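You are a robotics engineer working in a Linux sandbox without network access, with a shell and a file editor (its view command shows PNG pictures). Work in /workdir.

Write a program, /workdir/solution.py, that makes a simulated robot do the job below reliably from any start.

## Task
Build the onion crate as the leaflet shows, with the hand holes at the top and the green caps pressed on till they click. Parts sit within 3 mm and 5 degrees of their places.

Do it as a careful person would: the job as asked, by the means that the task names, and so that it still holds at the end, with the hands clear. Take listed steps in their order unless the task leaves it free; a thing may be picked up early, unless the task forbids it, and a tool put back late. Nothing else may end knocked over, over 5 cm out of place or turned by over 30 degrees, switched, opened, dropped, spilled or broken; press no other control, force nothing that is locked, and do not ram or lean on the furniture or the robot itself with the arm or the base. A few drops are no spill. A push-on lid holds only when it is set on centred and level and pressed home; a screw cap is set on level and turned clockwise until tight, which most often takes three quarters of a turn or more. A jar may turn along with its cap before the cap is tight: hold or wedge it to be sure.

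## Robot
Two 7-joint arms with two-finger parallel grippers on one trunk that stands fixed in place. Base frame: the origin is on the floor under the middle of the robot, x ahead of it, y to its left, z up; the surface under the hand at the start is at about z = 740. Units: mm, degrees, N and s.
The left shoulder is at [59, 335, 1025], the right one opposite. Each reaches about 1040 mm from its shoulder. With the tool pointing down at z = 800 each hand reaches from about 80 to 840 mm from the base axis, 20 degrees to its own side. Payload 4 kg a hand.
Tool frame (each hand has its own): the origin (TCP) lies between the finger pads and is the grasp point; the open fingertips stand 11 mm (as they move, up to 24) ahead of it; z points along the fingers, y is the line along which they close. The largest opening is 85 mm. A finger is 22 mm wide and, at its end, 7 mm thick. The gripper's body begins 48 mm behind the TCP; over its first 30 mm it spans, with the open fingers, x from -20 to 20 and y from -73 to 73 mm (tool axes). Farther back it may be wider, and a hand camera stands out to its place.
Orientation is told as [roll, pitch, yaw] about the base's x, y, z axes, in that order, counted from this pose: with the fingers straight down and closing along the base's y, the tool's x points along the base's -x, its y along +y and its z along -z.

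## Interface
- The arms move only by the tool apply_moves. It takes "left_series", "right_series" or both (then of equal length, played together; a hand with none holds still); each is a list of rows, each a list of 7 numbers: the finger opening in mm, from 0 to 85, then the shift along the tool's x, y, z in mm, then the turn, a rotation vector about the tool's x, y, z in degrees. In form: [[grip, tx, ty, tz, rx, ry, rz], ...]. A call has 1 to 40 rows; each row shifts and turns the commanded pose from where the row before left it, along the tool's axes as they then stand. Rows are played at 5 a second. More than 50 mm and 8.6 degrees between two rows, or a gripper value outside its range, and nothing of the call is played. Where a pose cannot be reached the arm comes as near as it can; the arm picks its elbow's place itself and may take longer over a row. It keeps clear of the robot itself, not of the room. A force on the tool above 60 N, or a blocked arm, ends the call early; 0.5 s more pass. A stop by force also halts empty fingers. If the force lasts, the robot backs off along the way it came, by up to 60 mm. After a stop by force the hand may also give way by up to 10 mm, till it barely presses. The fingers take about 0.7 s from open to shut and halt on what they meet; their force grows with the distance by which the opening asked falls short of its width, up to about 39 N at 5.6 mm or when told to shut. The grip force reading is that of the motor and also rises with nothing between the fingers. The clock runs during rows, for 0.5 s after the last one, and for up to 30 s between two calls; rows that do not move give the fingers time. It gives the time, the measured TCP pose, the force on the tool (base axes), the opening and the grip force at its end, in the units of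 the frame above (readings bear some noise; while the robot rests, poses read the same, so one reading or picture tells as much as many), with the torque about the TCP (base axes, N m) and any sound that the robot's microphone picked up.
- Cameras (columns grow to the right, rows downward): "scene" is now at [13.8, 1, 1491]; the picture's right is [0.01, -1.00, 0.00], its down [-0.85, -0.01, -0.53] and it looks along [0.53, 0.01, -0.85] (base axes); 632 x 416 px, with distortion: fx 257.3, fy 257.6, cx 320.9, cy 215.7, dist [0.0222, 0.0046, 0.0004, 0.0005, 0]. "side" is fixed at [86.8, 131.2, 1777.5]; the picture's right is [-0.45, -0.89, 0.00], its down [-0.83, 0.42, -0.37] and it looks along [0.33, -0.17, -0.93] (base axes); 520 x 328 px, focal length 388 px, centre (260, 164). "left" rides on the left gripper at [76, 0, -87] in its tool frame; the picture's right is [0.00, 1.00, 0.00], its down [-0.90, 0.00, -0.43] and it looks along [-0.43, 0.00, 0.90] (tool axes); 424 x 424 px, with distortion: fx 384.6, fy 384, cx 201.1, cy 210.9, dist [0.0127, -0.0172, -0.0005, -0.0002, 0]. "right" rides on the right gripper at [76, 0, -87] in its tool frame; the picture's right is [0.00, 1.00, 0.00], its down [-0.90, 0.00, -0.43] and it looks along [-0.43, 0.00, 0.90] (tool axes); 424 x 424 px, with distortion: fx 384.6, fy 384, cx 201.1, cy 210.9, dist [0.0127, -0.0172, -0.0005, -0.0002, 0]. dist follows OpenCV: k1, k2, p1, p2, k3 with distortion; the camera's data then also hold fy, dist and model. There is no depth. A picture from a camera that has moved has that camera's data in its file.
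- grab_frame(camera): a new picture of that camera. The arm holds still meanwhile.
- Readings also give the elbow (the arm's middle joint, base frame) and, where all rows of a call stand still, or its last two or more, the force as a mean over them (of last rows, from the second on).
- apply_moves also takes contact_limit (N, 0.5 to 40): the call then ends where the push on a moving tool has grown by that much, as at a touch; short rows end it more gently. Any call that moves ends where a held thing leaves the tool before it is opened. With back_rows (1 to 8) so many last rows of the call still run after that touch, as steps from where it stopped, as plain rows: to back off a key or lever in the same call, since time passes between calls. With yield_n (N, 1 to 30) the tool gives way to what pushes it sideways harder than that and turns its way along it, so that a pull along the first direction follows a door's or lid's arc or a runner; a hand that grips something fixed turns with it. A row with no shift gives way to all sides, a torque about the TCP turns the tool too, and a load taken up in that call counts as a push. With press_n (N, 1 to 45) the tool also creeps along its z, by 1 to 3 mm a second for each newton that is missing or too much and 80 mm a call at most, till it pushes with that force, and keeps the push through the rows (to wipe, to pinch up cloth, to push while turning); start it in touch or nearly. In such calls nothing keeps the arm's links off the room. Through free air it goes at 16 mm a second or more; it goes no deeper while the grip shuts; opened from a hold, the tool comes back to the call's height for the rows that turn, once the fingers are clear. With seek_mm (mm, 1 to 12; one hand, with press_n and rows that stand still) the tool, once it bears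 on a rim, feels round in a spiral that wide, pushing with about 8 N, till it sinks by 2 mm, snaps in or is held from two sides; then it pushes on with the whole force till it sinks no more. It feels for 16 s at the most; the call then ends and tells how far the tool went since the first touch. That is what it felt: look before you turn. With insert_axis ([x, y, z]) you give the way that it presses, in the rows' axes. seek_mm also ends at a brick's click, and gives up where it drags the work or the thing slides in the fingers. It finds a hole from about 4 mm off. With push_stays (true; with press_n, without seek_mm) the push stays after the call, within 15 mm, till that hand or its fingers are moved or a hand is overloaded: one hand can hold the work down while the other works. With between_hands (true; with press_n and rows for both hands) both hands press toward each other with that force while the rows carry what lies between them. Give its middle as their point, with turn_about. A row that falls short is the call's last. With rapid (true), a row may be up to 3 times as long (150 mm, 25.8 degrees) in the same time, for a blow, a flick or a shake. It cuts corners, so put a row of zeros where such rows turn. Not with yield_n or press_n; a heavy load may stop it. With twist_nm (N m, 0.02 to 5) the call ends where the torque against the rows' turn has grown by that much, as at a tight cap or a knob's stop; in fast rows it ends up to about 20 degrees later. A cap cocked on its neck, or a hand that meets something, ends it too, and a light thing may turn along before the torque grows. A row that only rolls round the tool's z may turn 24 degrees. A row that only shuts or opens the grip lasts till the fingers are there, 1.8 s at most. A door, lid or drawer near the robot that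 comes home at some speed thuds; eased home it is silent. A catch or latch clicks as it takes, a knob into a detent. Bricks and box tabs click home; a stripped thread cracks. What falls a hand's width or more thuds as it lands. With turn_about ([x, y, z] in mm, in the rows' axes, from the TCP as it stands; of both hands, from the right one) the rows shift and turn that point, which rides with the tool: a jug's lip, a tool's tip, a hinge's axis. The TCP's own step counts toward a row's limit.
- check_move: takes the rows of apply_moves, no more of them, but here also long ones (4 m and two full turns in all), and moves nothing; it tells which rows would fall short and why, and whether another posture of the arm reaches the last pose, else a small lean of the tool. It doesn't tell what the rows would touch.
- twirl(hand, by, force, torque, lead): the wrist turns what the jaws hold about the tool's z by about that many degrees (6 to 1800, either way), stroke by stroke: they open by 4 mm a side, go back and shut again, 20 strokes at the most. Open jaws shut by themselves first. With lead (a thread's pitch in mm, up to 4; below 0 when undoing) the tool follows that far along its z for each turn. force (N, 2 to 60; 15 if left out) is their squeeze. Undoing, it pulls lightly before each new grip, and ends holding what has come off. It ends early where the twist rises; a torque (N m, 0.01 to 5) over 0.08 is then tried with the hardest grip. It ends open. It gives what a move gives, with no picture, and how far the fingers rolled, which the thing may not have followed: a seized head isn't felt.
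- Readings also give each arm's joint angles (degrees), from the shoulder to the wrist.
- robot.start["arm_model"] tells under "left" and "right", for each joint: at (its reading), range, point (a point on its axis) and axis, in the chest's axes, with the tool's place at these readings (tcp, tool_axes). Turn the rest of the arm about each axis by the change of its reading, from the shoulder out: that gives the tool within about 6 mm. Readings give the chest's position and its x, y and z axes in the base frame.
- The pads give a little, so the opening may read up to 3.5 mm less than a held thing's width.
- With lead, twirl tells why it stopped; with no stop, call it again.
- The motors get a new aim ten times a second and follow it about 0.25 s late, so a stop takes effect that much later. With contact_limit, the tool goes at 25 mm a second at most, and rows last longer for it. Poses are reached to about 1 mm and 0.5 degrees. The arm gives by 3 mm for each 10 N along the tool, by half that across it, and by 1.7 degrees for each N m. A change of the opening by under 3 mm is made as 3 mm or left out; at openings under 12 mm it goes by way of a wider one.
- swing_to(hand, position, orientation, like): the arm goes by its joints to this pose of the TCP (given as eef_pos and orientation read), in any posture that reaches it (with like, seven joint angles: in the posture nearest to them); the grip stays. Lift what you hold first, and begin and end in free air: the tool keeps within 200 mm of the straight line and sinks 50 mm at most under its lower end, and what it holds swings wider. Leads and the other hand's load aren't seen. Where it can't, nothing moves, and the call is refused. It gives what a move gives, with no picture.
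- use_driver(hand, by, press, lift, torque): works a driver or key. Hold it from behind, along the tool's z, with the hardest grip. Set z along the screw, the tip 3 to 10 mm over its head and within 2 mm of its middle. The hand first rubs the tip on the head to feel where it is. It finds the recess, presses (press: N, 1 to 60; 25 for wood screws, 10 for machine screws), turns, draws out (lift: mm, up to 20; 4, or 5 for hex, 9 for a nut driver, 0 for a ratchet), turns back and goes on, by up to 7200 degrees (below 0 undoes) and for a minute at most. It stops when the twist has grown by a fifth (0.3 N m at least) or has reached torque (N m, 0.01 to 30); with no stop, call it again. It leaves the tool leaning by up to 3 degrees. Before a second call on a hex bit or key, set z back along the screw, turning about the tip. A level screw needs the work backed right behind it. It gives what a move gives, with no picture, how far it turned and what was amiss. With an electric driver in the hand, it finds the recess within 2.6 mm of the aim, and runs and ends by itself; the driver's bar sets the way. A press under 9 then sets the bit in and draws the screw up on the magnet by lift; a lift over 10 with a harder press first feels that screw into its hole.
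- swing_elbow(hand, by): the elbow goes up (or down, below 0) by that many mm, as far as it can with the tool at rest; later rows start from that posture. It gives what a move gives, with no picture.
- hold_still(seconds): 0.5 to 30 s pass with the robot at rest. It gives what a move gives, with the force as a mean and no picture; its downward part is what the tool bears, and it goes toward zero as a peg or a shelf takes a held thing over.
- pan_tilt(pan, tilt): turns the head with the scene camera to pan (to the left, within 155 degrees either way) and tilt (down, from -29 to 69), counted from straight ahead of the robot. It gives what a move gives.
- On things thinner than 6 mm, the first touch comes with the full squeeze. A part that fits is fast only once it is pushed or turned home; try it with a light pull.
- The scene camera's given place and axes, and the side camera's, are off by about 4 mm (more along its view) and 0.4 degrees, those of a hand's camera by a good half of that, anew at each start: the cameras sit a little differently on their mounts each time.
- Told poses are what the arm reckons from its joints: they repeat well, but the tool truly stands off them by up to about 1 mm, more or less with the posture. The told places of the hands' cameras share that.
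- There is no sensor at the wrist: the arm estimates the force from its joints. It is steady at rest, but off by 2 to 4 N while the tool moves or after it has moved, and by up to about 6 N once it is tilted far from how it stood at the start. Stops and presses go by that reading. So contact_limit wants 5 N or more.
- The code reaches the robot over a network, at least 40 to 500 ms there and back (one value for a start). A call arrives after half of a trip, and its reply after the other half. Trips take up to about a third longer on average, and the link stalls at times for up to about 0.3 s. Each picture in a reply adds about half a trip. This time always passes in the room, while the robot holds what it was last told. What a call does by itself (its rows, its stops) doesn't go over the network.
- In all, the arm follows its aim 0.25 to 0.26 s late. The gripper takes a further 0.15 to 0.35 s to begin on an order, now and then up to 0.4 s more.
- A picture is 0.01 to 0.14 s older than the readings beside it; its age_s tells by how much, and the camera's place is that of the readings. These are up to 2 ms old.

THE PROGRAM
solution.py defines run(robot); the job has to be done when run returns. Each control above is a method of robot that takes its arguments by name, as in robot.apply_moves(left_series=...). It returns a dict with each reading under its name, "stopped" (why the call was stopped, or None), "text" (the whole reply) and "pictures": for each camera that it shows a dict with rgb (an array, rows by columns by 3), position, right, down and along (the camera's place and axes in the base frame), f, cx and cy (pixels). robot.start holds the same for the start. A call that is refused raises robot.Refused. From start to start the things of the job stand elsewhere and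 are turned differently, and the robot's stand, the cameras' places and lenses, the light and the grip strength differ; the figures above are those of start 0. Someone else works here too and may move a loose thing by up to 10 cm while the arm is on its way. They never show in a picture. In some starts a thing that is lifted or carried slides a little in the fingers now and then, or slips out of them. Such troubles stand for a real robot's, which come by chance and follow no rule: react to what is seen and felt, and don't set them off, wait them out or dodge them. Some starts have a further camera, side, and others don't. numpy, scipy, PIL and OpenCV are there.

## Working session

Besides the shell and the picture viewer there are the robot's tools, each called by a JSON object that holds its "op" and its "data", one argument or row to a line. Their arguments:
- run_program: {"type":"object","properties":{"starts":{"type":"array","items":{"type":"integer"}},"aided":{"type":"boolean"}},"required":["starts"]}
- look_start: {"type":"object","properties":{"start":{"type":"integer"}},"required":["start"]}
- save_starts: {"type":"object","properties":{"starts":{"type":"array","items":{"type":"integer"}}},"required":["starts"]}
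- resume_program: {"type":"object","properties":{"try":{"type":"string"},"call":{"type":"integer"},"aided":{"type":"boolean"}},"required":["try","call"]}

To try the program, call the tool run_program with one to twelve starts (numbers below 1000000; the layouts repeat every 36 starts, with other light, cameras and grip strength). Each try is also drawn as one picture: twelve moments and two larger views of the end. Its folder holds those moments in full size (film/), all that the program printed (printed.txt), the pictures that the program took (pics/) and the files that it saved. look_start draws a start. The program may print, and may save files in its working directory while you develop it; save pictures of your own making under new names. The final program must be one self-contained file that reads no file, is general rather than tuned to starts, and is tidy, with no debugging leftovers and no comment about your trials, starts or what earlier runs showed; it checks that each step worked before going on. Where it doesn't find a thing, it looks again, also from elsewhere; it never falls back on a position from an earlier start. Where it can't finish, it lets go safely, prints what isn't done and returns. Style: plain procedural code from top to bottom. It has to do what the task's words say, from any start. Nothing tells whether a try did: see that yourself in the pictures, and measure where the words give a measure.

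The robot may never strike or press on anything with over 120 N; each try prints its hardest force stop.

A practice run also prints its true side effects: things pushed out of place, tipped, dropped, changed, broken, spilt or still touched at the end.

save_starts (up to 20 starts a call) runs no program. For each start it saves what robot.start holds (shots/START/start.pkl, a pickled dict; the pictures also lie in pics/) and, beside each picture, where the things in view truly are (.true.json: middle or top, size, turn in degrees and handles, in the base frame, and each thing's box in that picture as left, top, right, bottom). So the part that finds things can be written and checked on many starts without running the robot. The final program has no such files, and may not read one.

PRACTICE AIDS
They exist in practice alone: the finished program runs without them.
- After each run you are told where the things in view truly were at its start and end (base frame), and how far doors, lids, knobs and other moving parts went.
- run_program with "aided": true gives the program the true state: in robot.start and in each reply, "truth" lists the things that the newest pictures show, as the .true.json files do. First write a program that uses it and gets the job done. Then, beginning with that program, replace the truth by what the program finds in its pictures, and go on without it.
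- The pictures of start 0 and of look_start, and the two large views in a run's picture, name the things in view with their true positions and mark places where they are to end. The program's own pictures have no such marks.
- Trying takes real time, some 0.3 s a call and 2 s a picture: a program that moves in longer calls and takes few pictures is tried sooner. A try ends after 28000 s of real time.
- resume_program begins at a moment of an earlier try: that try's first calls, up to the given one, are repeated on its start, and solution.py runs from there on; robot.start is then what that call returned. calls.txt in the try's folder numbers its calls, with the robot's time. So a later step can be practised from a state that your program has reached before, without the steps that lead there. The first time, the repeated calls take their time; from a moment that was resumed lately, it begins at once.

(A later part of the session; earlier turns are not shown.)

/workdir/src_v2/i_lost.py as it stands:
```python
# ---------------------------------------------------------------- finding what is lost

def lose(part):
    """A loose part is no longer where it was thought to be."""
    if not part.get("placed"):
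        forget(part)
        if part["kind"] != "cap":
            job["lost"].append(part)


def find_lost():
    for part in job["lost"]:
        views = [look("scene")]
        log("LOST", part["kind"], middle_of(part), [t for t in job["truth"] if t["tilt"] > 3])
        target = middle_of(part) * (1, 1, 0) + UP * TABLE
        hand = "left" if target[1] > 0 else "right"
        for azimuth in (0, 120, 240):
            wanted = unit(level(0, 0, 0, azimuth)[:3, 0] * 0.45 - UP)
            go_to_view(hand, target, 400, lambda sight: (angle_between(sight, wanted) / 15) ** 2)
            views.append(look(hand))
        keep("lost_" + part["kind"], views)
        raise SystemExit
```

```bash
cd /workdir; cat src/h_more.py src/i_lost.py
```

```text
# ---------------------------------------------------------------- turning a cap the right way up

def cap_goals(tilts):
    """Goals for setting a cap down on the empty post rack, between its holes, at one of these tilts.
    A lying cap is to point to the right, from where the hand can lean best."""
    spots = apply(job["right mat"]["pose"], [(0, y, 17) for y in (-64, 0, 64)])

    def goals(part, grasp):
        spin = level(0, 0, 0, np.degrees(np.arctan2(grasp[0, 1], grasp[1, 1] + 1e-6)))
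        turns = [(tilt, frame(turn=(0, sign * tilt, 0)) @ spin @ frame(-SHAPES["cap"]["middle"]))
                 for tilt in tilts for sign in (1, -1)]
        for tilt, turned in turns if tilts[0] or abs(grasp[2, 1]) < 0.2 else ():
            lean = angle_between((turned @ grasp)[:3, 2], -UP)
            heights = apply(turned @ grasp, box_corners(hand_boxes(36)))[:, 2]
            height = max(13, 2 - heights[:8].min(), -14 - heights.min())
            for spot, yaw in itertools.product(spots, range(0, 360, 30)) if lean < 62 and height < 19 else ():
                goal = level(*(spot + UP * height), yaw) @ turned
                misfit = (angle_between(goal[:3, 2] * (1, 1, 0), (0.6, -1, 0)) / 20) ** 2 if tilts[0] else (tilt / 15) ** 2
                yield misfit + (lean / 30) ** 2 + (height - 13) / 5, goal

    return goals


def turn_cap(cap):
    """Set a cap down upright, or else so that it can be turned upright next time."""
    for tilts in ((0, 12, 24), (106,), (90, 135, 180)):
        for hand in ("right", "left"):
            for way in ways_to_carry(hand, [cap], cap_goals(tilts)):
                log("turn", hand, way["cost"], way["room"], "leans", yaw_and_lean(way["pick"])[1], yaw_and_lean(way["goal"] @ way["grasp"])[1], "to", way["goal"][:3, 3], way["goal"][:3, 2])  #DEV
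                park(OTHER[hand])
                if hover_over(hand, way) and can_carry(hand, way):
                    take(hand, way)
                    travel(hand, shifted(way["goal"] @ way["grasp"], UP * 8))
                    push_down(hand, 10, 6)
                    let_go(hand)
                    cap.update(pose=way["goal"], seen=False)
                    return True
    return draw_into_the_open(cap)


# ---------------------------------------------------------------- passing a part from hand to hand

def leaving_room(part, grasp):
    """As a goal, the place where a part lies; with a cost for gripping it where the other hand should."""
    _, x, z = min(GRIPS[part["kind"]][0]["points"])
    return [(3 * max(1 - norm(grasp[[0, 2], 3] - (x, z)) / 45, 0), part["pose"])]


def ways_to_take_over(hand, given, slots):
    """The ways for a hand to grip a part that the other holds as given, and to put it into a slot."""
    SHAPES["hand"] = fixture(*np.vstack([hand_boxes(given["how"][key]) for key in ("width", "gap")]) + (-4, 4) * 3)
    ways = []
    for seat in (seated(seat) for slot in slots for seat in slot["seats"]):
        giver = new_part("hand", seat @ given["grasp"])
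        job["things"].append(giver)
        ways += ways_to_carry(hand, [new_part(given["part"]["kind"], seat)], lambda part, grasp: [(0, seat)], 2)
        forget(giver)
    return sorted(ways, key=lambda way: way["cost"])


def meeting_pose(hand, given, taken):
    """The best pose in the air for passing a part on from this hand to the other; or None."""
    choices = []
    leans = range(-60, 61, 20)
    for x, yaw, lean_x, lean_y in itertools.product((400, 500), range(0, 360, 30), leans, leans):
        tool = tool_pose((x, 0, TABLE + 300), yaw, (lean_x, lean_y))
        other = tool @ inv(given["grasp"]) @ taken["grasp"]
        if max(tool[2, 2], other[2, 2]) < -0.45 and SIDE[hand] * (other - tool)[1, 2] > 0.8:
            strain = max(posture(hand, tool)["strain"], posture(OTHER[hand], other)["strain"],
                         posture(OTHER[hand], other @ frame(-Z * 90))["strain"])
            if strain < 0.7:
                choices.append((2 * strain + max(tool[2, 2], other[2, 2]) - SIDE[hand] * (other - tool)[1, 2], tool))
    return min(choices, key=lambda choice: choice[0])[1] @ inv(given["grasp"]) if choices else None


def hand_over(hand, taken, meeting):
    """Hold a part out in the air, let the other hand grip it, and let go."""
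    taker, part, how = OTHER[hand], job[hand]["holds"], taken["how"]
    job[taker].update(grip=how["gap"] + 14, gap=how["gap"], width=how["width"])
    if not travel(hand, meeting @ inv(job[hand]["in hand"]), rest=3):
        raise Setback(f"the {part['kind']} could not be held out")
    own = look(hand)
    locate_in_fingers(hand, [own])
    job[hand]["in hand"] = inv(own["tool"]) @ part["pose"]
    log("held out", step_of(inv(meeting) @ part["pose"]), part["found"], int(part["shown"]), opening(hand))  #DEV
    waiting = part["pose"] @ taken["grasp"] @ frame(-Z * 90)
    gripped = travel(taker, waiting) and move(taker, [waiting @ frame(Z * 40)], rest=3)
    if gripped:
        view = look(taker)
        before = part["pose"]  #DEV
        found = locate([view], [part], frame(middle_of(part)), (2, 2, 2, 0.5, 0.5, 0.5), (6, 6, 6, 0, 0, 0), 0.8)
        log("take over", step_of(inv(before) @ part["pose"]), found, int(part["shown"]))  #DEV
        keep("over", [view, own])  #DEV
        gripped = found > 0.5 and move(taker, [steer(taker, view["tool"], part["pose"] @ taken["grasp"])], contact_limit=10)
    if not (gripped and set_grip(taker, 0) and is_holding(taker)):
        withdraw(taker)
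        raise Setback(f"the {part['kind']} could not be passed on")
    note_grip(taker, part, taken["grasp"], part["home"])
    withdraw(hand)


def withdraw(hand):
    """Open the fingers and draw them back along their length, then go to the side."""
    job[hand]["holds"] = None
    set_grip(hand, job[hand]["gap"] + 2)
    move(hand, [job[hand]["aim"] @ frame(-Z * 90)], stride=15)
    park(hand)


# ---------------------------------------------------------------- drawing a part into the open

def shifts_into_the_open(hand, part):
    """The level shifts that a part is free to make and after which it can be gripped, the best first."""
    wire = apply(part["pose"], SHAPES[part["kind"]]["wire"]) + 2 * UP
    others, choices = others_than(part), []
    for yaw in range(0, 360, 30):
        for distance in range(15, 121, 15):
            shift = level(0, 0, 0, yaw)[:3, 0] * distance
            if (wire + shift)[:, 0].min() < front_edge() - 60 or any(distance_to_boxes(
                    apply(inv(thing["pose"]), wire + shift), SHAPES[thing["kind"]]["boxes"] + (1, -1) * 3) == 0 for thing in others):
                break
            if distance % 30 == 0:
                pose, part["pose"] = part["pose"], shifted(part["pose"], shift)
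                ways = ways_to_carry(hand, [part], lambda moved, grasp: [(0, moved["pose"])], 6)
                part["pose"] = pose
                if len(ways) == 6:
                    choices.append((np.mean([way["cost"] for way in ways]) + abs(distance - 90) / 200, shift))
    return [shift for _, shift in sorted(choices, key=lambda choice: choice[0])]


def draw_into_the_open(part):
    """Slide a part that can't be gripped to a better place, under the shut fingertips. Returns whether that was tried."""
    hand = "left" if middle_of(part)[1] > 0 else "right"
    thickness = np.ptp(SHAPES[part["kind"]]["wire"], axis=0).min()
    points = sorted(GRIPS[part["kind"]][part["kind"] == "end board"]["points"])
    for shift in shifts_into_the_open(hand, part)[:8]:
        for _, x, z in points:
            for pose in touching_poses(hand, apply(part["pose"], (x, 0, z)) + UP * thickness / 2, others_than(part)):
                path = [shifted(pose, shift * t) for t in (0.25, 0.5, 0.75, 1)]
                if all(clearance(step, 0, others_than(part)) > 0 and posture(hand, step)["strain"] < 1 for step in path):
                    log("DRAG", hand, part["kind"], shift, x, z, yaw_and_lean(pose))  #DEV
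                    park(OTHER[hand])
                    if touch(hand, pose):
                        move_by(hand, -2.5 * UP, rest=2)
                        log("   pressing", job["now"][hand + "_ft_force"])  #DEV
                        move_by(hand, shift, stride=5, contact_limit=18)
                    let_go(hand)
                    lose(part)
                    return True
    return False


# ---------------------------------------------------------------- keeping the crate within reach

def front_edge():
    """How near the robot there surely is table: as near as both mats come."""
    return max(apply(job[mat]["pose"], SHAPES[mat]["wire"])[:, 0].min() for mat in ("left mat", "right mat"))


def overreach(board):
    """By how much the crate's seats lie farther out than the hands work well."""
    corners = apply(board, [(x, y, 0) for x, y in CORNERS]) - job["right"]["shoulder"]
    sides = apply(board, [(0, 65, 0), (0, -65, 0)]) - job["left"]["shoulder"]
    return max(norm(corners[:, :2], axis=1).max() - 745, norm(sides[:, :2], axis=1).max() - 650)


def nearer_place():
    """The smallest shift of the board, clear of everything else, that brings it within reach."""
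    board = job["board"]["pose"]
    others = [thing for thing in job["things"] if not is_among(thing, crate_parts())]
    wire = np.vstack([apply(thing["pose"], SHAPES[thing["kind"]]["wire"]) for thing in others])
    wire = wire[wire[:, 2] < TABLE + 30] * (1, 1, 0) + UP * (board[2, 3] - 1)

    def room(shift):
        return distance_to_boxes(apply(inv(shifted(board, shift)), wire), SHAPES["board"]["boxes"])

    least = min(room(np.zeros(3)) - 1, 12)
    shifts = [np.array([x, y, 0.0]) for x in range(-220, 1, 10) for y in range(-100, 101, 10)]
    for shift in sorted(shifts, key=lambda s: 10 * max(overreach(shifted(board, s)), 0) + norm(s)):
        on_table = apply(shifted(board, shift), SHAPES["board"]["wire"])[:, 0].min() > front_edge()
        if on_table and all(room(shift * t) > least for t in (1, 0.75, 0.5, 0.25)):
            return shift
    return np.zeros(3)


def draw_crate_nearer():
    """Slide the crate nearer by a post or an end board that already stands in it."""
    shift = nearer_place()
    log("draw", overreach(job["board"]["pose"]), shift, overreach(shifted(job["board"]["pose"], shift)))  #DEV
    handles = [part for part in crate_parts() if part["kind"] in ("post", "end board")]
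    for way in ways_to_carry("right", handles if norm(shift) > 15 else [],
                             lambda part, grasp: [(0, shifted(part["pose"], shift))], 3):
        park("left")
        if hover_over("right", way) and can_reach("right", [way["pick"], shifted(way["pick"], shift)]):
            pose = way["part"]["pose"]
            grip_part("right", way)
            way["part"]["pose"], before = pose, measured("right")
            move_by("right", shift - UP, stride=6)
            log("drawn", job["now"]["right_ft_force"], job["now"]["right_ft_torque"])  #DEV
            for part in crate_parts():
                part["pose"] = shifted(part["pose"], (measured("right") - before)[:3, 3] * (1, 1, 0))
            let_go("right")
            park("right")
            find_crate("left")
            return


def find_crate(hand):
    """Place the crate exactly from above; if it isn't there, search for it from farther up."""
    job[hand]["grip"] = 85
    for distance, span, turn in ((360, 24, 5), (480, 130, 45), (360, 24, 5), (520, 200, 90), (360, 24, 5)):
        go_to_view(hand, middle_of(job["board"]), distance, lambda sight: (1 + sight[2]) * 6)
        view = look(hand)
        crate = crate_body(200, 90)
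        search([view], crate, (span, span, 0, 0, 0, turn), 5.0)
        search([view], crate, (8, 8, 0, 0, 0, 2), 2.0)
        fit([view], [crate], reaches=(4, 3, 2.5, 2.5))
        log("board", crate["step"], share_found(crate_parts()), job["board"]["shown"], step_of(job["board"]["pose"]))  #DEV
        keep("board", [view])  #DEV
        if share_found(crate_parts()) < 0.62:
            move_body(crate, np.zeros(6))
        elif span < 50:
            return
    raise Setback("the crate was not found")


# ---------------------------------------------------------------- finding what is lost

def unexplained(view):
    """Edge maps of the edges of wood in a picture that belong neither to a known part nor to the leaflet."""
    edges = visible_edges(view, view["parts"])
    column, row = np.round(edges["pixels"]).astype(int).T
    known = np.zeros(edge_maps(view).shape, np.float32)
    for slant in (-1, 0, 1):
        known[(sector_of(*edges["tangent"].T) + slant) % 8, row, column] = 1
    known = np.array([cv2.dilate(layer, np.ones((5, 5))) for layer in known])
    rays = ray_of(view, np.argwhere(np.isfinite(known[0]))[:, ::-1])
    beside = unhidden(dict(view, hands=[], parts=[job["leaflet"]]), view["pose"][:3, 3] + 2000 * rays)
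    wood = cv2.dilate(np.float32(colour_maps(view)["wood"]), np.ones((5, 5)))
    return edge_maps(view) * (1 - known) * wood * beside.reshape(wood.shape)


def line_frames(starts, ends):
    """Frames at the middles of lines, with their x axes along them."""
    poses = np.tile(np.eye(4), (len(starts), 1, 1))
    along = unit(ends - starts)
    across = unit(np.cross(along, (0.31, 0.57, 0.76)))
    poses[:, :3] = np.stack([along, across, np.cross(along, across), (starts + ends) / 2], 2)
    return poses


def strange_lines(views, maps):
    """The straight unexplained edges in space, as their two ends, the clearest first."""
    heights = np.arange(TABLE, TABLE + 160, 2.0)
    steps = np.linspace(-0.5, 0.5, 20)
    lines = []
    for view, own in zip(views, maps):
        channels = [np.uint8(np.clip(view["image"][..., k] * 255, 0, 255)) for k in (0, 2)]
        segments = np.vstack([cv2.createLineSegmentDetector().detect(channel)[0].reshape(-1, 2, 2) for channel in channels])
        runs = segments[:, 1] - segments[:, 0]
        column, row = np.moveaxis(np.round(segments.mean(1)[:, None] + 0.9 * steps[:, None] * runs[:, None]).astype(int), 2, 0)
        strength = own[sector_of(*runs.T)[:, None], row.clip(0, own.shape[1] - 1), column.clip(0, own.shape[2] - 1)].mean(1)
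        for a, b in segments[np.argsort(-norm(runs, axis=1) * (strength - 0.15))[:14]]:
            starts, ends = np.array([at_height(view, pixel, heights[:, None]) for pixel in (a, b)])
            starts, ends = np.repeat(starts, len(heights), 0), np.tile(ends, (len(heights), 1))
            poses = line_frames(starts, ends)
            poses[:, :3, 0] = ends - starts
            score = sum(support(other, layers, poses, np.outer(steps, X), np.tile(X, (20, 1)), np.full(20, 0.05))
                        for other, layers in zip(views, maps))
            best = score.argmax()
            lines.append((score[best] ** 2 * norm(b - a), starts[best], ends[best]))
    distinct = []
    for _, start, end in sorted(lines, key=lambda line: -line[0]):
        if all(norm(np.cross([start - a, end - a], unit(b - a)), axis=1).max() > 3 for a, b in distinct):
            distinct.append((start, end))
    return distinct[:10]


def poses_along(views, maps, kind, start, end):
    """For each long edge of a part laid along a line, its best pose, as (score, pose)."""
    form = SHAPES[kind]
    points, directions, _ = (column[::len(column) // 90 + 1] for column in form["edges"])
    line = line_frames(start[None], end[None])[0]
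    for a, b in form["long edges"] + [edge[::-1] for edge in form["long edges"]]:
        own = inv(line_frames(a[None], b[None])[0])
        play = abs(norm(b - a) - norm(end - start)) / 2 + 4
        width = norm(apply(own, form["outline"])[:, 1:], axis=1).max()
        grid = np.array([(slide, 0, 0, turn, 0, 0) for slide in np.arange(-play, play + 2, 4.0)
                         for turn in np.arange(0, 360, 230 / width)])
        poses = line @ frames(grid) @ own
        poses = poses[(poses[:, 2] @ np.c_[form["outline"], np.ones(8)].T).min(1) > TABLE - 8]
        if len(poses):
            score = sum(support(view, layers, poses, points, directions, np.ones(len(points))) for view, layers in zip(views, maps))
            yield score.max(), poses[score.argmax()]


def evidence(views, maps, part):
    """By how much more of a part's edges the pictures show than they lack, counting no known edge."""
    total = 0
    for view, layers in zip(views, maps):
        edges = visible_edges(view, [part])
        offset, sure = match_edges(view, edges, 2.5)
        hit = (np.abs(offset) < np.where(edges["weight"] > 0, 1, 2.5)) & (sure > 0.1)
        total += (edges["weight"] + edges["size"]) / 2 @ np.where(hit, np.minimum(at_edges(layers, edges) / 0.2, 1), -1.2)
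    return total


def find_stray(views, kind, expected):
    """The pose of a part of this kind that the pictures show and that isn't known yet; or None.
    The expected poses are tried first, then those that fit the unexplained lines."""
    maps = [widened(unexplained(view), 3.5) for view in views]
    guesses = [guess for line in strange_lines(views, maps) for guess in poses_along(views, maps, kind, *line)]
    solid = [thing for thing in views[0]["parts"] if thing["kind"] in WOODEN]
    form, tried, results = SHAPES[kind], [], []
    for pose in expected + [pose for _, pose in sorted(guesses, key=lambda guess: -guess[0])]:
        if len(tried) < 30 + len(expected) and all(norm(apply(pose - other, form["outline"]), axis=1).max() > 4 for other in tried):
            tried.append(pose)
            part = new_part(kind, pose)
            seen = [dict(view, parts=view["parts"] + [part]) for view in views]
            fit(seen, [body([part], pose @ frame(form["middle"]), (4, 4, 4, 4, 4, 4))], reaches=(4, 3, 2.5))
            if apply(part["pose"], form["wire"])[:, 2].min() > TABLE - 3 and not is_inside(part, solid, 2.9):
                rests_level = np.abs(part["pose"][2, :3]).max() > np.cos(np.radians(6))
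                results.append((evidence(seen, maps, part) * (1.15 if rests_level else 1), part, seen))
    for score, part, _ in sorted(results, key=lambda result: -result[0])[:3]:  #DEV
        log("   stray", kind, score, part["found"], int(part["shown"]), middle_of(part), part["pose"][:3, 0], part["pose"][:3, 2])  #DEV
    score, part, seen = max(results, key=lambda result: result[0], default=(0, None, None))
    if score < 50:
        return None
    tell_which_way_round(seen, part, 0)
    if kind in ("slat", "rail") and part["pose"][2, 2] < 0:
        return part["pose"] @ frame(2 * form["middle"], (180, 0, 0))
    return part["pose"]


def take_stock(views):
    """Place the known parts anew in these pictures; loose ones that should show and don't are lost."""
    parts = [thing for kind in WOODEN for thing in loose(kind)]
    fit(views, [crate_body()] + [resting(part, 2.0, 1.0) for part in parts])
    log("stock", share_found(crate_parts()), [(part["kind"][0], round(part["found"], 2), int(part["shown"])) for part in parts])  #DEV
    for part in parts:
        if part["shown"] > 150 and part["found"] < 0.5:
            lose(part)


def likely_places():
    """Places round which to search: the crate, the mats, and the table in front of them and behind."""
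    middles = [middle_of(job[name]) for name in ("board", "right mat", "left mat")]
    return middles + [middle + X * ahead for ahead in (-170, 150) for middle in middles]


def find_lost(slots):
    """Search for the lost parts, round where each was last seen and then all over the table.
    They may also have dropped into one of these slots."""
    places = [middle_of(part) for part in job["lost"]] + likely_places()
    for attempt in range(12):
        if not job["lost"] or not places:
            return
        place = np.r_[places.pop(0)[:2], TABLE + 30]
        views = views_round(place, 400, 28)
        if len(views) < 2:
            continue
        take_stock(views)
        keep("lost_" + job["lost"][0]["kind"], views)  #DEV
        for part in job["lost"]:
            seats = [seated(slot["seats"][0]) for slot in slots if slot["kind"] == part["kind"]]
            pose = find_stray(views, part["kind"], seats + [part["home"]])
            if pose is not None:
                part["pose"] = pose
                if norm((middle_of(part) - place)[:2]) > 90:
                    places.insert(0, middle_of(part))
                else:
                    part["stray"] = True
                    job["things"].append(part)
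                    log("FOUND", part["kind"], middle_of(part), "on board", step_of(inv(job["board"]["pose"]) @ pose), truth_near(part["kind"], middle_of(part)))  #DEV
        job["lost"] = [part for part in job["lost"] if not is_among(part, job["things"])]


def search_for_caps():
    """Look for caps with the scene camera, and then with the hands where that can't see."""
    for hand in OTHER:
        park(hand)
    note_caps(look("scene"))
    for place in likely_places():
        for view in views_round(place, 400, 20) if not loose("cap") else ():
            note_caps(view)
```

```bash
cd /workdir; cat src/dev.py; cat tools/ev.sh; ls runs/020_start6 | head -30; ls tools
```

```text
# ---- development hooks
import pickle, time
np.set_printoptions(precision=2, suppress=True, linewidth=200)
LOG = open("log.txt", "w")
KEPT = [0]
def log(*a):
    print("%6.1f" % job["now"]["time_s"], *[round(float(x), 2) if isinstance(x, (float, np.floating)) else x for x in a], file=LOG, flush=True)
def keep(name, views):
    KEPT[0] += 1
    slim = lambda p: {k: v for k, v in p.items() if k in ("kind", "pose", "found", "shown", "placed")}
    out = []
    for v in views:
        d = {k: x for k, x in v.items() if k not in ("image", "parts", "edge maps", "colours")}
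        d["png"] = cv2.imencode(".png", np.round(v["image"] * 255).astype(np.uint8))[1]
        d["parts"] = [slim(p) for p in v["parts"]]
        out.append(d)
    pickle.dump(out, open("k%03d_%s.pkl" % (KEPT[0], name.replace(" ", "_")), "wb"))

def note_reply(hand):
    r = job["now"]
    for key in set(r) - set(job["robot"].start):
        if not any(w in key for w in ("mean force", "joints allow", "stopped in row", "truth")): log("   NEW", key, str(r[key])[:150])
    if r["stopped"] and "as much as was asked" not in r["stopped"]: log("   STOP", r["stopped"][:200])
def truth_near(kind, point, reply=None):
    name = {"post": "corner post", "rail": "top rail", "cap": "ball cap", "board": "bottom board"}.get(kind, kind)
    t = [x for x in job.get("truth", []) if x["name"] == name]
    if not t: return None
    t = min(t, key=lambda x: norm(np.array(x["centre"]) - point))
    return np.array(t["centre"]) - point, t["yaw"], t["tilt"]
RESUME, DROP = None, {}
def checkpoint(steps):
    state = {k: v for k, v in job.items() if k not in ("robot", "now", "truth")}
    n = job["robot"].calls
    pickle.dump((state, steps), open("s%04d.pkl" % n, "wb"))
    log("CHECKPOINT call", n, steps[0][0]["kind"], len(steps[0]), "cpu", time.process_time())
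def resume(steps):
    return job.pop("steps", steps)
class Proxy:
    def __init__(self, robot):
        self.robot, self.calls, self.start, self.Refused = robot, 0, robot.start, robot.Refused
        self.rng = np.random.default_rng(int(time.time() * 1000) % 1000003)
    def __getattr__(self, name):
        def call(**k):
            self.calls += 1
            return getattr(self.robot, name)(**k)
        return call
    def apply_moves(self, **k):
        self.calls += 1
        hand = "left" if "left_series" in k else "right"
        rows, part = k[hand + "_series"], job[hand]["holds"]
        if part is not None and DROP and rows[0][0] == 0:
            if "drop" not in part:
                part["drop"] = self.rng.integers(*DROP.get("rows", (3, 42))) if self.rng.random() < DROP.get(part["kind"], 0) else 1e9
            if part["drop"] < len(rows) and (part["pose"][2, 3] > 880 or "contact_limit" not in k):
                n, part["drop"] = int(part["drop"]), 1e9
                wide = float(job[hand]["width"] + 8)
                on = (rows + [[0.0] * 7] * 2)[n:n + 2]
                new = rows[:n] + [[wide] + r[1:] for r in on] + [[wide] + [0.0] * 6] * 3 + [[0.0] * 7] * 4
                for first in range(0, len(new), 40):
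                    r = dict(self.robot.apply_moves(**{hand + "_series": new[first:first + 40]}))
                self.calls += first // 40
                log("INJECTED drop of", part["kind"], r[hand + "_eef_pos"], "on board", apply(inv(job["board"]["pose"]), r[hand + "_eef_pos"]), r.get("heard"))
                r["stopped"] = "the held thing left the tool; the commanded pose is now the measured one"
                return r
            part["drop"] -= len(rows) * (part["drop"] >= len(rows))
        return self.robot.apply_moves(**k)
_run = run
def run(robot):
    global wake_up, get_ready
    robot = Proxy(robot)
    if RESUME:
        def wake_up(robot):
            state, steps = pickle.load(open("/workdir/runs/%s/s%04d.pkl" % RESUME, "rb"))
            job.update(state, robot=robot, steps=steps)
            robot.calls = RESUME[1]
            robot.start = job["now"] = robot.hold_still(seconds=0.5)
        get_ready = lambda *a: True
    _run(robot)
#!/bin/bash
grep -hE "INJECTED|SETBACK|FOUND|PASS|held out|take over|turn |^ *[0-9.]+ cap |STOP|then|draw" "$@" | cut -c1-210
calls.txt
film
film.png
k001_cal_right.pkl
k002_cal_left.pkl
k003_board.pkl
k004_take_post.pkl
k005_held_post.pkl
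k006_held_post.pkl
k007_held_post.pkl
k008_placed_post.pkl
k009_take_post.pkl
k010_board.pkl
k011_take_post.pkl
k012_held_post.pkl
k013_held_post.pkl
k014_held_post.pkl
k015_placed_post.pkl
k016_take_post.pkl
k017_board.pkl
k018_lost_post.pkl
k019_take_post.pkl
k020_board.pkl
k021_lost_post.pkl
k022_take_post.pkl
k023_board.pkl
k024_lost_post.pkl
k025_take_post.pkl
k026_board.pkl
k027_lost_post.pkl
base.py
build.sh
cal.py
capcrops.py
ev.sh
grid.py
mont.py
off.py
plan.py
show.py
sub.py
summ.py
t_cap.py
t_crate.py
t_held.py
t_pass.py
t_stray.py
t_turn.py
t_turn2.py
t_watch.py
vis.py
```

```bash
cd /workdir; grep -n -E "PASS|SETBACK|CHECKPOINT|check |FOUND|held out|take over|reach|INJECT|DROP" runs/020_start6/printed.txt | cut -c1-260 | head -80
```

```text
(no output)
```

```bash
cd /workdir; ls runs/020_start6 | tail -20; grep -n -E "PASS|SETBACK|CHECKPOINT|check |FOUND|held out|take over|reach|INJECT|DROP|NEW|home" runs/020_start6/log.txt | cut -c1-300 | head -80
```

```text
k016_take_post.pkl
k017_board.pkl
k018_lost_post.pkl
k019_take_post.pkl
k020_board.pkl
k021_lost_post.pkl
k022_take_post.pkl
k023_board.pkl
k024_lost_post.pkl
k025_take_post.pkl
k026_board.pkl
k027_lost_post.pkl
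k028_take_post.pkl
log.txt
pics
printed.txt
s0029.pkl
s0058.pkl
s0104.pkl
solution.py
1:   8.1    home left [-46.4, 12.1, -21.4, 87.4, 4.4, 81.4, 114.7]
2:  12.0    home right [-28.1, 10.9, 1.6, 88.0, -0.2, 81.3, 119.8]
19:  62.6 CHECKPOINT call 29 post 4 cpu 8.07
38: 106.0 CHECKPOINT call 58 post 3 cpu 10.4
62: 186.3 CHECKPOINT call 104 post 2 cpu 13.61
65: 196.0    check right 9 row 3, 4, 5, 6, 7, 8, 9 (row 3: joint 6 at its end (1 is at the shoulder); short by 7.0 mm and 5.0 degrees; an
69: 213.3 INJECTED drop of post [625.9, -68.6, 1023.0] on board [  53.68 -156.47  265.  ] thud
70: 219.6    NEW heard thud
72: 219.6 SETBACK the post slipped from the fingers
83: 262.0 FOUND post [712.95 -61.   760.12] on board [  86.33 -152.89    1.91  -65.66   72.1   -68.5 ] (array([-1.95, -1.  , -0.12]), 137.0, 90)
85: 262.0 PASS right 3.52 (2.6, 18) [  0.   -23.78  24.36] 24 taker 0.11 (10.0, 0) [ 0.73 -0.   87.77] [ 0. 10.]
88: 288.0 held out [-0.28  0.26 -0.05 -2.81  0.15  0.01] 0.81 125 24.0
89: 293.5    NEW left hand out of reach, approached as far as the arm can row 16 (row 16: joint 6 at its end (1 is at the shoulder); short by 15.0 mm and 8.0 degrees)
90: 301.6    NEW left hand out of reach, approached as far as the arm can row 16 (row 16: joint 6 at its end (1 is at the shoulder); short by 14.0 mm and 7.0 degrees)
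91: 304.6    NEW left hand out of reach, approached as far as the arm can row 1 (row 1: joint 6 at its end (1 is at the shoulder); short by 9.0 mm and 1.0 degrees)
92: 308.6 SETBACK the post could not be passed on
104: 354.7 FOUND post [712.12 -61.01 759.94] on board [  85.4  -152.6     1.74    2.11   89.77   -1.4 ] (array([-1.12,  0.01,  0.06]), 100.0, 90)
106: 354.7 PASS left 6.21 (4.6, 18) [-23.78   0.    24.35] 24 taker 0.45 (10.0, 0) [ 0.    1.44 88.56] [ 0. 20.]
110: 388.1 held out [-1.08 -0.96 -0.29  0.37  0.74  0.22] 0.87 140 24.0
111: 392.9    NEW right hand out of reach, approached as far as the arm can row 17 (row 17: joint 6 at its end (1 is at the shoulder); short by 11.0 mm and 6.0 degrees)
112: 400.8    NEW right hand out of reach, approached as far as the arm can row 16 (row 16: joint 6 at its end (1 is at the shoulder); short by 4.0 mm and 2.0 degrees)
113: 403.7    NEW right hand out of reach, approached as far as the arm can row 1 (row 1: joint 6 at its end (1 is at the shoulder); short by 14.0 mm and 0.0 degrees)
114: 407.9 SETBACK the post could not be passed on
127: 454.6 FOUND post [713.5  -58.55 759.87] on board [  86.88 -150.33    1.61    2.1    89.7    -1.16] (array([-1.5 , -0.45,  0.13]), 102.0, 90)
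129: 454.6 PASS left 6.39 (3.7, 18) [-23.78   0.    24.38] 24 taker 0.45 (10.0, 0) [-0.    1.44 88.56] [ 0. 20.]
132: 489.7 held out [-1.67 -0.24  0.64  0.37  1.51  0.01] 0.9 122 24.0
133: 494.3    NEW right hand out of reach, approached as far as the arm can row 16 (row 16: joint 6 at its end (1 is at the shoulder); short by 6.0 mm and 4.0 degrees)
134: 503.1    NEW right hand out of reach, approached as far as the arm can row 17 (row 17: joint 6 at its end (1 is at the shoulder); short by 15.0 mm and 9.0 degrees)
135: 505.9    NEW right hand out of reach, approached as far as the arm can row 1 (row 1: joint 6 at its end (1 is at the shoulder); short by 13.0 mm and 0.0 degrees)
136: 509.8 SETBACK the post could not be passed on
148: 556.1 FOUND post [712.25 -61.65 759.83] on board [  85.63 -153.39    1.76    2.42   89.89   -0.76] (array([-1.25, -0.35,  0.17]), 101.0, 90)
150: 556.1 PASS left 6.75 (4.4, 18) [-23.77   0.    24.3 ] 24 taker 0.45 (10.0, 0) [ 0.    1.44 88.56] [ 0. 20.]
153: 589.5 held out [-2.34 -0.85  2.62  0.08  0.14 -0.09] 0.86 139 24.0
154: 593.9    NEW right hand out of reach, approached as far as the arm can row 16 (row 16: joint 6 at its end (1 is at the shoulder); short by 5.0 mm and 3.0 degrees)
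155: 601.9    NEW right hand out of reach, approached as far as the arm can row 16 (row 16: joint 6 at its end (1 is at the shoulder); short by 4.0 mm and 2.0 degrees)
156: 604.7    NEW right hand out of reach, approached as far as the arm can row 1 (row 1: joint 6 at its end (1 is at the shoulder); short by 14.0 mm and 0.0 degrees)
157: 608.7 SETBACK the post could not be passed on
```

```bash
cd /workdir; cat tools/plan.py tools/t_pass.py tools/off.py
```

```text
exec(open('/workdir/tools/off.py').read())
import time
def setup(s):
    P=true_parts(s); job.clear(); job.update(things=P,board=P[0],lost=[]); job['left mat'],job['right mat']=P[1],P[2]
    for h in OTHER: job[h]={'shoulder':np.array([59,335*SIDE[h],1025.]),'holds':None}
    return P
if __name__=='__main__':
  for s in [int(a) for a in sys.argv[1:]] or range(36):
    P=setup(s); o=''; t=time.time()
    for step in leaflet_steps()[:-1]:
        hand=USUAL_HAND[step[0]['kind']]
        for slot in sorted(step,key=lambda slot: norm(seated(slot["seats"][0])[:3, 3] - job[hand]["shoulder"])):
            parts=loose(slot['kind'])
            W=ways_to_carry(hand,parts,lambda p,g:[(0,seated(q)) for q in slot['seats']])
            if W: w=W[0]; o+=' %3.0f/%.1f/%d'%(yaw_and_lean(w['grasp'])[1][1],w['cost'],w['room'][1])
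            else: w={'part':parts[0],'goal':seated(slot['seats'][0])}; o+='  XXXXXX'
            w['part'].update(pose=w['goal'],placed=True)
        o+=' |'
    print('%2d'%s,P[0]['pose'][:2,3].astype(int),o,'%.0fs'%(time.time()-t),flush=True)
__name__='x'
exec(open('/workdir/tools/plan.py').read())
rng=np.random.default_rng(int(sys.argv[1]))
for n in range(int(sys.argv[2])):
    s=rng.integers(36); P=setup(s)
    if overreach(job['board']['pose'])>25: job['board']['pose']=shifted(job['board']['pose'],nearer_place())
    steps=leaflet_steps(); order=[(k,sl) for k,st in enumerate(steps[:-1]) for sl in st]; N=rng.integers(12) if len(sys.argv)<4 else int(sys.argv[3])
    for k,sl in order[:N]: loose(sl['kind'])[0].update(pose=seated(sl['seats'][0]),placed=True)
    slots=[sl for k,sl in order[N:] if k==order[N][0]]; kind=slots[0]['kind']; part=loose(kind)[0]
    while True:
        c=seated(slots[0]['seats'][0])[:3,3]+rng.normal(0,70,3); c[2]=0
        part['pose']=level(*c,rng.uniform(0,360))@frame(turn=(90,0,0))@frame(turn=(0,0,90*rng.integers(4)*(kind=='post')))@frame(-SHAPES[kind]['middle'])
        for z in (TABLE,MAT,TABLE+18):
            part['pose']=shifted(part['pose'],UP*(z+0.3-apply(part['pose'],SHAPES[kind]['wire'])[:,2].min()))
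            w=apply(part['pose'],SHAPES[kind]['wire'])
            ok=all(distance_to_boxes(apply(inv(t['pose']),w),SHAPES[t['kind']]['boxes'])>0 for t in others_than(part))
            if ok: break
        if ok: break
    o=f"{s} N{N} {kind} at {middle_of(part).astype(int)} board {apply(inv(P[0]['pose']),middle_of(part)).astype(int)}:"; t=time.time()
    D=[(h,w) for h in OTHER for sl in slots for w in ways_to_carry(h,[part],lambda p,g:[(0,seated(q)) for q in sl['seats']],1)]
    o+=' direct %s %.0fs'%([(h[0],round(w['cost'],1)) for h,w in D],time.time()-t); t=time.time()
    R=None; usual=USUAL_HAND[kind]
    for hand in (OTHER[usual],usual):
        G=ways_to_carry(hand,[part],leaving_room,12); o+=' %s%d'%(hand[0],len(G))
        for i,given in enumerate(G):
            for taken in ways_to_take_over(OTHER[hand],given,slots)[:3]:
                m=meeting_pose(hand,given,taken)
                if m is not None: R=1; o+=' pass %d c%.1f w%d %s / c%.1f %s lean %d lift %d; rolls %d %d'%(i,given['cost'],given['how']['width'],given['grasp'][:3,3].astype(int),taken['cost'],taken['grasp'][:3,3].astype(int),angle_between(taken['grasp'][:3,2],-UP),taken['room'][1],posture(hand,m@given['grasp'])['roll'],posture(OTHER[hand],m@taken['grasp'])['roll']); break
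            if R: break
        if R: break
    if not R and not D:
        o+=' (%.0fs)'%(time.time()-t); t=time.time()
        def park(h): pass
        def touch(h,p): return False
        def let_go(h): pass
        o+=' DRAG %s'%draw_into_the_open(part)
    print(o,'' if R else 'NOPASS','%.0fs'%(time.time()-t),flush=True)
# offline helpers
import sys,glob,pickle,json,numpy as np,cv2
np.set_printoptions(precision=2,suppress=True,linewidth=170)
exec(''.join(open(f).read() for f in sorted(glob.glob('/workdir/src/[a-z]_*.py'))))
def truth(s):
    th={}
    for f in glob.glob(f'/workdir/shots/{s}/pics/*.true.json'):
        for t in json.load(open(f))['things']: th[(t['name'],tuple(t['centre']))]=t
    return list(th.values())
def true_parts(s):
    T=truth(s); g=lambda n:[t for t in T if t['name']==n]
    b=g('bottom board')[0]; board=new_part('board',level(*b['centre'][:2],758,b['yaw']))
    sl=sorted(g('slat')+g('top rail'),key=lambda t:t['centre'][0]); d=np.subtract(sl[-1]['centre'],sl[0]['centre'])
    lm=new_part('left mat',level(*sl[0]['centre'][:2],748,np.degrees(np.arctan2(d[1],d[0]))))
    po=sorted(g('corner post'),key=lambda t:t['centre'][1]); d=np.subtract(po[-1]['centre'],po[0]['centre'])
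    rm=new_part('right mat',level(*np.mean([t['centre'] for t in po],0)[:2],748,np.degrees(np.arctan2(d[1],d[0]))-90))
    P=[board,lm,rm]
    for m in (lm,rm): P+=[new_part(k,m['pose']@q) for k,q in LAID_OUT[m['kind']]]
    return P
def overlay(view,parts,sc=2,rot=None):
    im=cv2.resize((view['image'][:,:,::-1]**0.85*255).astype(np.uint8),None,fx=sc,fy=sc,interpolation=cv2.INTER_CUBIC)
    if parts:
        e=visible_edges(view,parts); off,sure=match_edges(view,e,2.5)
        for p,o,s,w in zip(e['pixels'],off,sure,e['weight']):
            if not w: continue
            c=(0,255,0) if s>0.1 and abs(o)<1 else (0,0,255)
            cv2.circle(im,tuple(np.round((p*sc+(sc-1)/2)*16).astype(int)),12,c,-1,cv2.LINE_AA,4)
    if rot is None: rot=view['camera'] in('left','right')
    return np.ascontiguousarray(im[::-1,::-1]) if rot else im
def sheet(ims,cols,f='/workdir/view/a.png'):
    H=max(i.shape[0] for i in ims);W=max(i.shape[1] for i in ims)
    ims=[cv2.copyMakeBorder(i,0,H-i.shape[0],0,W-i.shape[1],0) for i in ims]
    while len(ims)%cols: ims.append(np.zeros_like(ims[0]))
    cv2.imwrite(f,np.vstack([np.hstack(ims[i:i+cols]) for i in range(0,len(ims),cols)]))
HE0={'right':frame([-1.63,1.02,.49],[-.15,.08,.05]),'left':frame([.12,-2.19,4.88],[-.06,.06,.06])}
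def oldview(f,cam,parts,gap=85):
    p=pickle.load(open(f,'rb')); v=make_view(cam,p,HE0.get(cam,np.eye(4)),parts,[])
    if cam in HE0: v['hands']=[(v['told']@inv(CAMERA_ON_TOOL),hand_boxes(gap)[:10])]
    return v
def log(*a): print(*a)
def keep(*a): pass
def kept(f):
    vs=pickle.load(open(glob.glob(f)[0],'rb'))
    for v in vs: v['image']=cv2.imdecode(v['png'],-1).astype(np.float32)/255; v['parts']=vs[0]['parts']
    for v in vs:
        if 'lens' not in v:
            K=v['lens']=np.array([[v['focal'][0],0,v['centre'][0]],[0,v['focal'][1],v['centre'][1]],[0,0,1.]])
            v['image']=cv2.remap(v['image'],*cv2.initUndistortRectifyMap(K,v['dist'],None,K,v['image'].shape[1::-1],cv2.CV_32FC1),cv2.INTER_CUBIC,borderMode=cv2.BORDER_REPLICATE)
    return vs
```

```bash
cd /workdir; python3 - <<'E'
import pickle
s=pickle.load(open('shots/0/start.pkl','rb'))
print(s['arm_model']['left']['range'])
E
sed -n 150,175p runs/020_start6/calls.txt | cut -c1-200; sed -n 62,95p runs/020_start6/log.txt | cut -c1-250
```

```text
[[-175.0, 175.0], [-126.0, 126.0], [-175.0, 175.0], [2.0, 145.0], [-175.0, 175.0], [-117.0, 117.0], [-175.0, 175.0]]
150 293.5 s apply_moves
151 297.5 s apply_moves
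152 301.6 s apply_moves
153 303.5 s apply_moves
154 304.6 s apply_moves
155 308.6 s apply_moves
156 311.8 s apply_moves
157 319.8 s apply_moves
158 321.9 s apply_moves
159 323.3 s apply_moves
160 325.0 s apply_moves
161 329.2 s apply_moves
162 329.7 s check_move
163 333.1 s apply_moves
164 333.3 s grab_frame
165 337.3 s apply_moves
166 337.9 s check_move
167 342.4 s apply_moves
168 342.7 s grab_frame
169 343.4 s check_move
170 346.9 s apply_moves
171 347.1 s grab_frame
172 347.9 s check_move
173 350.6 s apply_moves
174 350.8 s grab_frame
175 351.6 s check_move
 186.3 CHECKPOINT call 104 post 2 cpu 13.61
 186.3 draw 32.59 [0. 0. 0.] 32.59
 186.3 WAY right post 1.74 room (10.0, 0) grasp [-2.11  0.   88.55] [  0.   -29.94] rolls 40 -97
 196.0    check right 9 row 3, 4, 5, 6, 7, 8, 9 (row 3: joint 6 at its end (1 is at the shoulder); short by 7.0 mm and 5.0 degrees; an
 196.0 WAY right post 1.78 room (10.0, 0) grasp [-2.11  0.   88.55] [-0.   29.94] rolls -139 82
 205.8 take post [-0.27 -0.16  0.   -0.02 -0.03  0.22] found 0.89 90 lag [ 0.4  -3.34 -0.92] (array([-0.67, -0.65,  0.  ]), -90.0, 0)
 212.0 gripped True 24.0 [0.6, -1.2, 0.2]
 213.3 INJECTED drop of post [625.9, -68.6, 1023.0] on board [  53.68 -156.47  265.  ] thud
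 219.6    NEW heard thud
 219.6    STOP the held thing left the tool; the commanded pose is now the measured one
 219.6 SETBACK the post slipped from the fingers
 238.6 board [-1.69  0.03  0.   -0.   -0.   -0.  ] 0.92 292.86 [560.58  84.01 758.     0.    -0.     3.69]
 247.2    view right 315 2 125
 253.1    view right 225 10 -22
 256.1    view right 135 8 17
 262.0    view right 45 3 -129
 262.0 stock 0.9 [('p', np.float64(0.92), 422), ('e', np.float64(0.94), 534), ('e', np.float64(0.9), 575), ('s', np.float64(0.0), 0), ('s', np.float64(0.8), 8), ('s', np.float64(0.53), 6), ('s', np.float64(0.28), 3), ('s', np.float64(0.0), 0), ('s', 
 262.0    stray post 450.84 0.73 515 [712.95 -61.   760.12] [ 0.    0.06 -1.  ] [1.   0.03 0.  ]
 262.0    stray post 442.31 0.85 383 [712.95 -61.42 759.89] [ 0.    0.02 -1.  ] [1.   0.03 0.  ]
 262.0    stray post 442.17 0.9 376 [713.02 -60.99 759.63] [ 0.01  0.01 -1.  ] [1.   0.03 0.01]
 262.0    round [  0.   -43.73 -37.68   6.23]
 262.0 FOUND post [712.95 -61.   760.12] on board [  86.33 -152.89    1.91  -65.66   72.1   -68.5 ] (array([-1.95, -1.  , -0.12]), 137.0, 90)
 262.0 draw 32.67 [0. 0. 0.] 32.67
 262.0 PASS right 3.52 (2.6, 18) [  0.   -23.78  24.36] 24 taker 0.11 (10.0, 0) [ 0.73 -0.   87.77] [ 0. 10.]
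 276.1 take post [ 0.31 -0.01 -0.23  0.   -0.06 -0.  ] found 0.87 170 lag [0.06 0.03 0.57] (array([-1.73, -0.75, -0.12]), 137.0, 90)
 282.4 gripped True 24.4 [0.2, -0.9, 1.1]
 288.0 held out [-0.28  0.26 -0.05 -2.81  0.15  0.01] 0.81 125 24.0
 293.5    NEW left hand out of reach, approached as far as the arm can row 16 (row 16: joint 6 at its end (1 is at the shoulder); short by 15.0 mm and 8.0 degrees)
 301.6    NEW left hand out of reach, approached as far as the arm can row 16 (row 16: joint 6 at its end (1 is at the shoulder); short by 14.0 mm and 7.0 degrees)
 304.6    NEW left hand out of reach, approached as far as the arm can row 1 (row 1: joint 6 at its end (1 is at the shoulder); short by 9.0 mm and 1.0 degrees)
 308.6 SETBACK the post could not be passed on
 319.8   push 175.46 7 stopped [  -1.8    0.2 -172.2] [0.5, -0.2, 0.2]
 333.1 board [-1.84 -0.17  0.   -0.   -0.   -0.15] 0.91 296.36 [560.49  83.81 758.     0.    -0.     3.68]
 342.4    view right 315 5 101
```

```bash
cd /workdir; grep -n "SETBACK" runs/020_start31/log.txt runs/020_start21/log.txt | cut -c1-200; awk '$1>1120 && $1<1180' runs/020_start31/log.txt | cut -c1-230
```

```text
runs/020_start31/log.txt:128: 390.3 SETBACK the end board slipped from the fingers
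runs/020_start31/log.txt:149: 477.8 SETBACK the slat slipped from the fingers
runs/020_start31/log.txt:400:1172.2 SETBACK the cap is not in its seat
runs/020_start21/log.txt:99: 253.3 SETBACK the end board slipped from the fingers
runs/020_start21/log.txt:358: 879.6 SETBACK the cap is not in its seat
1124.1   crate [ 0.21 -0.45 -0.05] 0.75 3 36 [0.66 0.26 0.3 ]
1124.1 placed [ -0.89  -3.06 -13.86   0.     0.    -0.  ] 0.74 3.19 -13.86  (array([-197.42, -196.9 , -109.64]), -38.0, 0)
1131.4   crate [ 0.28  0.32 -0.08] 0.77 3 32 [0.99 0.57 0.2 ]
1131.4 placed [ -0.97  -3.11 -13.89   0.     0.    -0.  ] 0.66 3.26 -13.89  (array([-197.66, -197.08, -109.61]), -38.0, 0)
1138.8   crate [ 0.29 -0.25  0.04] 0.79 3 25 [1.29 0.37 0.15]
1138.8 placed [ 1.01 -3.6  14.25  0.   -0.   -0.  ] 0.47 3.74 14.25  (array([-197.05, -198.8 , -137.75]), -38.0, 0)
1152.2   push 50 7 - [  0.4  -1.1 -47.2] [-1.0, -0.2, 5.0]
1159.6   push 50 7 - [  0.5   0.  -46.4] [1.0, 0.4, 5.3]
1167.1   push 50 7 - [  0.6   0.2 -47.7] [0.7, -0.5, 5.3]
1172.2 SETBACK the cap is not in its seat
```

```bash
cd /workdir; awk '$1>830 && $1<960' runs/020_start21/log.txt | cut -c1-230
```

```text
 830.2   crate [ 1.53 -0.97 -0.29] 0.79 3 192 [ 1.74 -0.48  0.38]
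 830.2   held [-0.7  -0.19 -0.27 -0.    0.   -0.  ] f 0.58 30 (array([  68.09, -207.4 , -173.21]), 179.0, 0)
 830.2   off [ 3.79  1.81 34.41  0.24  0.47 -0.1 ] 4.27
 835.2   crate [-0.   -0.09 -0.01] 0.78 3 192 [ 1.72 -0.58  0.32]
 835.2   held [ 2.53  0.28 -3.41  0.   -0.   -0.  ] f 0.87 30 (array([  73.78, -203.7 , -135.76]), 179.0, 0)
 835.2   off [-1.03 -2.77 -3.04  0.23  0.04  0.47] 3.0
 839.0   crate [-0.09  0.08  0.04] 0.77 3 192 [ 1.56 -0.48  0.37]
 839.0   held [ 0.25  0.07 -0.27 -0.   -0.    0.  ] f 0.96 30 (array([  72.42, -206.51, -138.39]), 179.0, 0)
 839.0   off [-0.1   0.11 -0.41 -0.25 -0.06 -0.07] 0.2
 842.5   push 17.55 8 stopped [ 0.7  1.1 -8.1] [1.8, 0.3, 1.3]
 842.5 down short 6.79
 844.8   push 12.12 16 - [ 0.3  0.9 -4.9] [2.8, -0.7, 15.6]
 844.8 down short 1.89
 848.1   push 22.4 28 - [  0.8   1.3 -12.4] [-1.0, -0.4, 29.9]
 850.8    resync right [ 4.07  3.28 -6.7   0.29  0.65  0.1 ]
 854.2   push 30.4 38 stopped [ 1.   2.3 -0.2] [1.3, 0.6, 3.7]
 859.8   crate [-0.1   0.05 -0.1 ] 0.85 1 191 [ 1.93 -1.    0.04]
 859.8 placed [ 1.53  3.19  6.71 -0.    0.   -0.  ] 0.83 3.54 6.71  (array([  70.43, -209.47, -130.21]), 179.0, 0)
 869.1   push 50 7 stopped [  0.2   0.8 -20.8] [1.6, -1.4, 4.1]
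 872.8   push 32.0 40 stopped [1.8 4.9 0.3] [1.4, 0.9, 5.3]
 875.1    resync right [-2.36  8.09  1.2  -1.18 -2.2   0.26]
 879.6   crate [-0.55 -0.16  0.39] 0.83 1 418 [ 1.36 -1.15  0.04]
 879.6 placed [ 3.76  0.36 -1.61  0.    0.   -0.  ] 0.32 3.77 -1.61  (array([  69.  , -205.48, -121.89]), 179.0, 0)
 879.6 SETBACK the cap is not in its seat
 888.9    home left [-46.9, 12.2, -22.1, 87.4, 4.6, 81.3, 114.6]
 896.6 board [-0.51  0.64 -0.   -0.   -0.   -0.19] 0.79 0.0 [488.44 106.51 758.     0.    -0.   -10.07]
 905.1    view right 315 17 100
 909.9    view right 225 4 5
 914.5    view right 135 3 -38
 918.7    view right 45 6 -82
 918.7    green [ 2.5 -5.   0. ] 3.26
 918.7    hole 0.11 [-0.58  0.78  0.23]
 918.7 cap [ 294.98 -318.39  758.8 ] tilt 0.0 [0. 0. 1.] 0.79
 918.7 WAY right cap 0.61 room (3.0, 2) grasp [ 2.36  1.37 28.99] [ -0. -10.] rolls -17 68
 938.6 take cap [-0.46 -0.41 -0.   -0.   -0.   -0.  ] found 0.94 28 lag [ 0.13  1.15 -0.08] (array([152.48, 172.79,   0.2 ]), 179.0, 0)
 944.7 gripped True 23.8 [2.1, 0.7, 2.7]
 950.8   crate [ 0.81 -1.1   0.09] 0.79 3 253 [ 0.84 -1.41  0.49]
 950.8   held [ 0.06  0.    0.28 -0.   -0.   -0.  ] f 0.91 34 (array([  50.23, -333.42, -171.61]), 179.0, 0)
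 950.8   off [-0.03  0.15 32.81  0.05  0.03 -0.06] 0.16
 955.9   crate [-0.06  0.28  0.05] 0.78 3 327 [ 0.77 -1.11  0.44]
 955.9   held [ 0.39 -0.03 -0.48  0.   -0.   -0.  ] f 0.87 34 (array([  49.61, -333.81, -138.7 ]), 179.0, 0)
 955.9   off [-0.09 -0.59 -0.1   0.07  0.02 -0.14] 0.61
 959.2   push 17.87 8 - [ -0.1   0.3 -15.6] [0.4, -0.6, 5.0]
 959.2 down short -0.4
```

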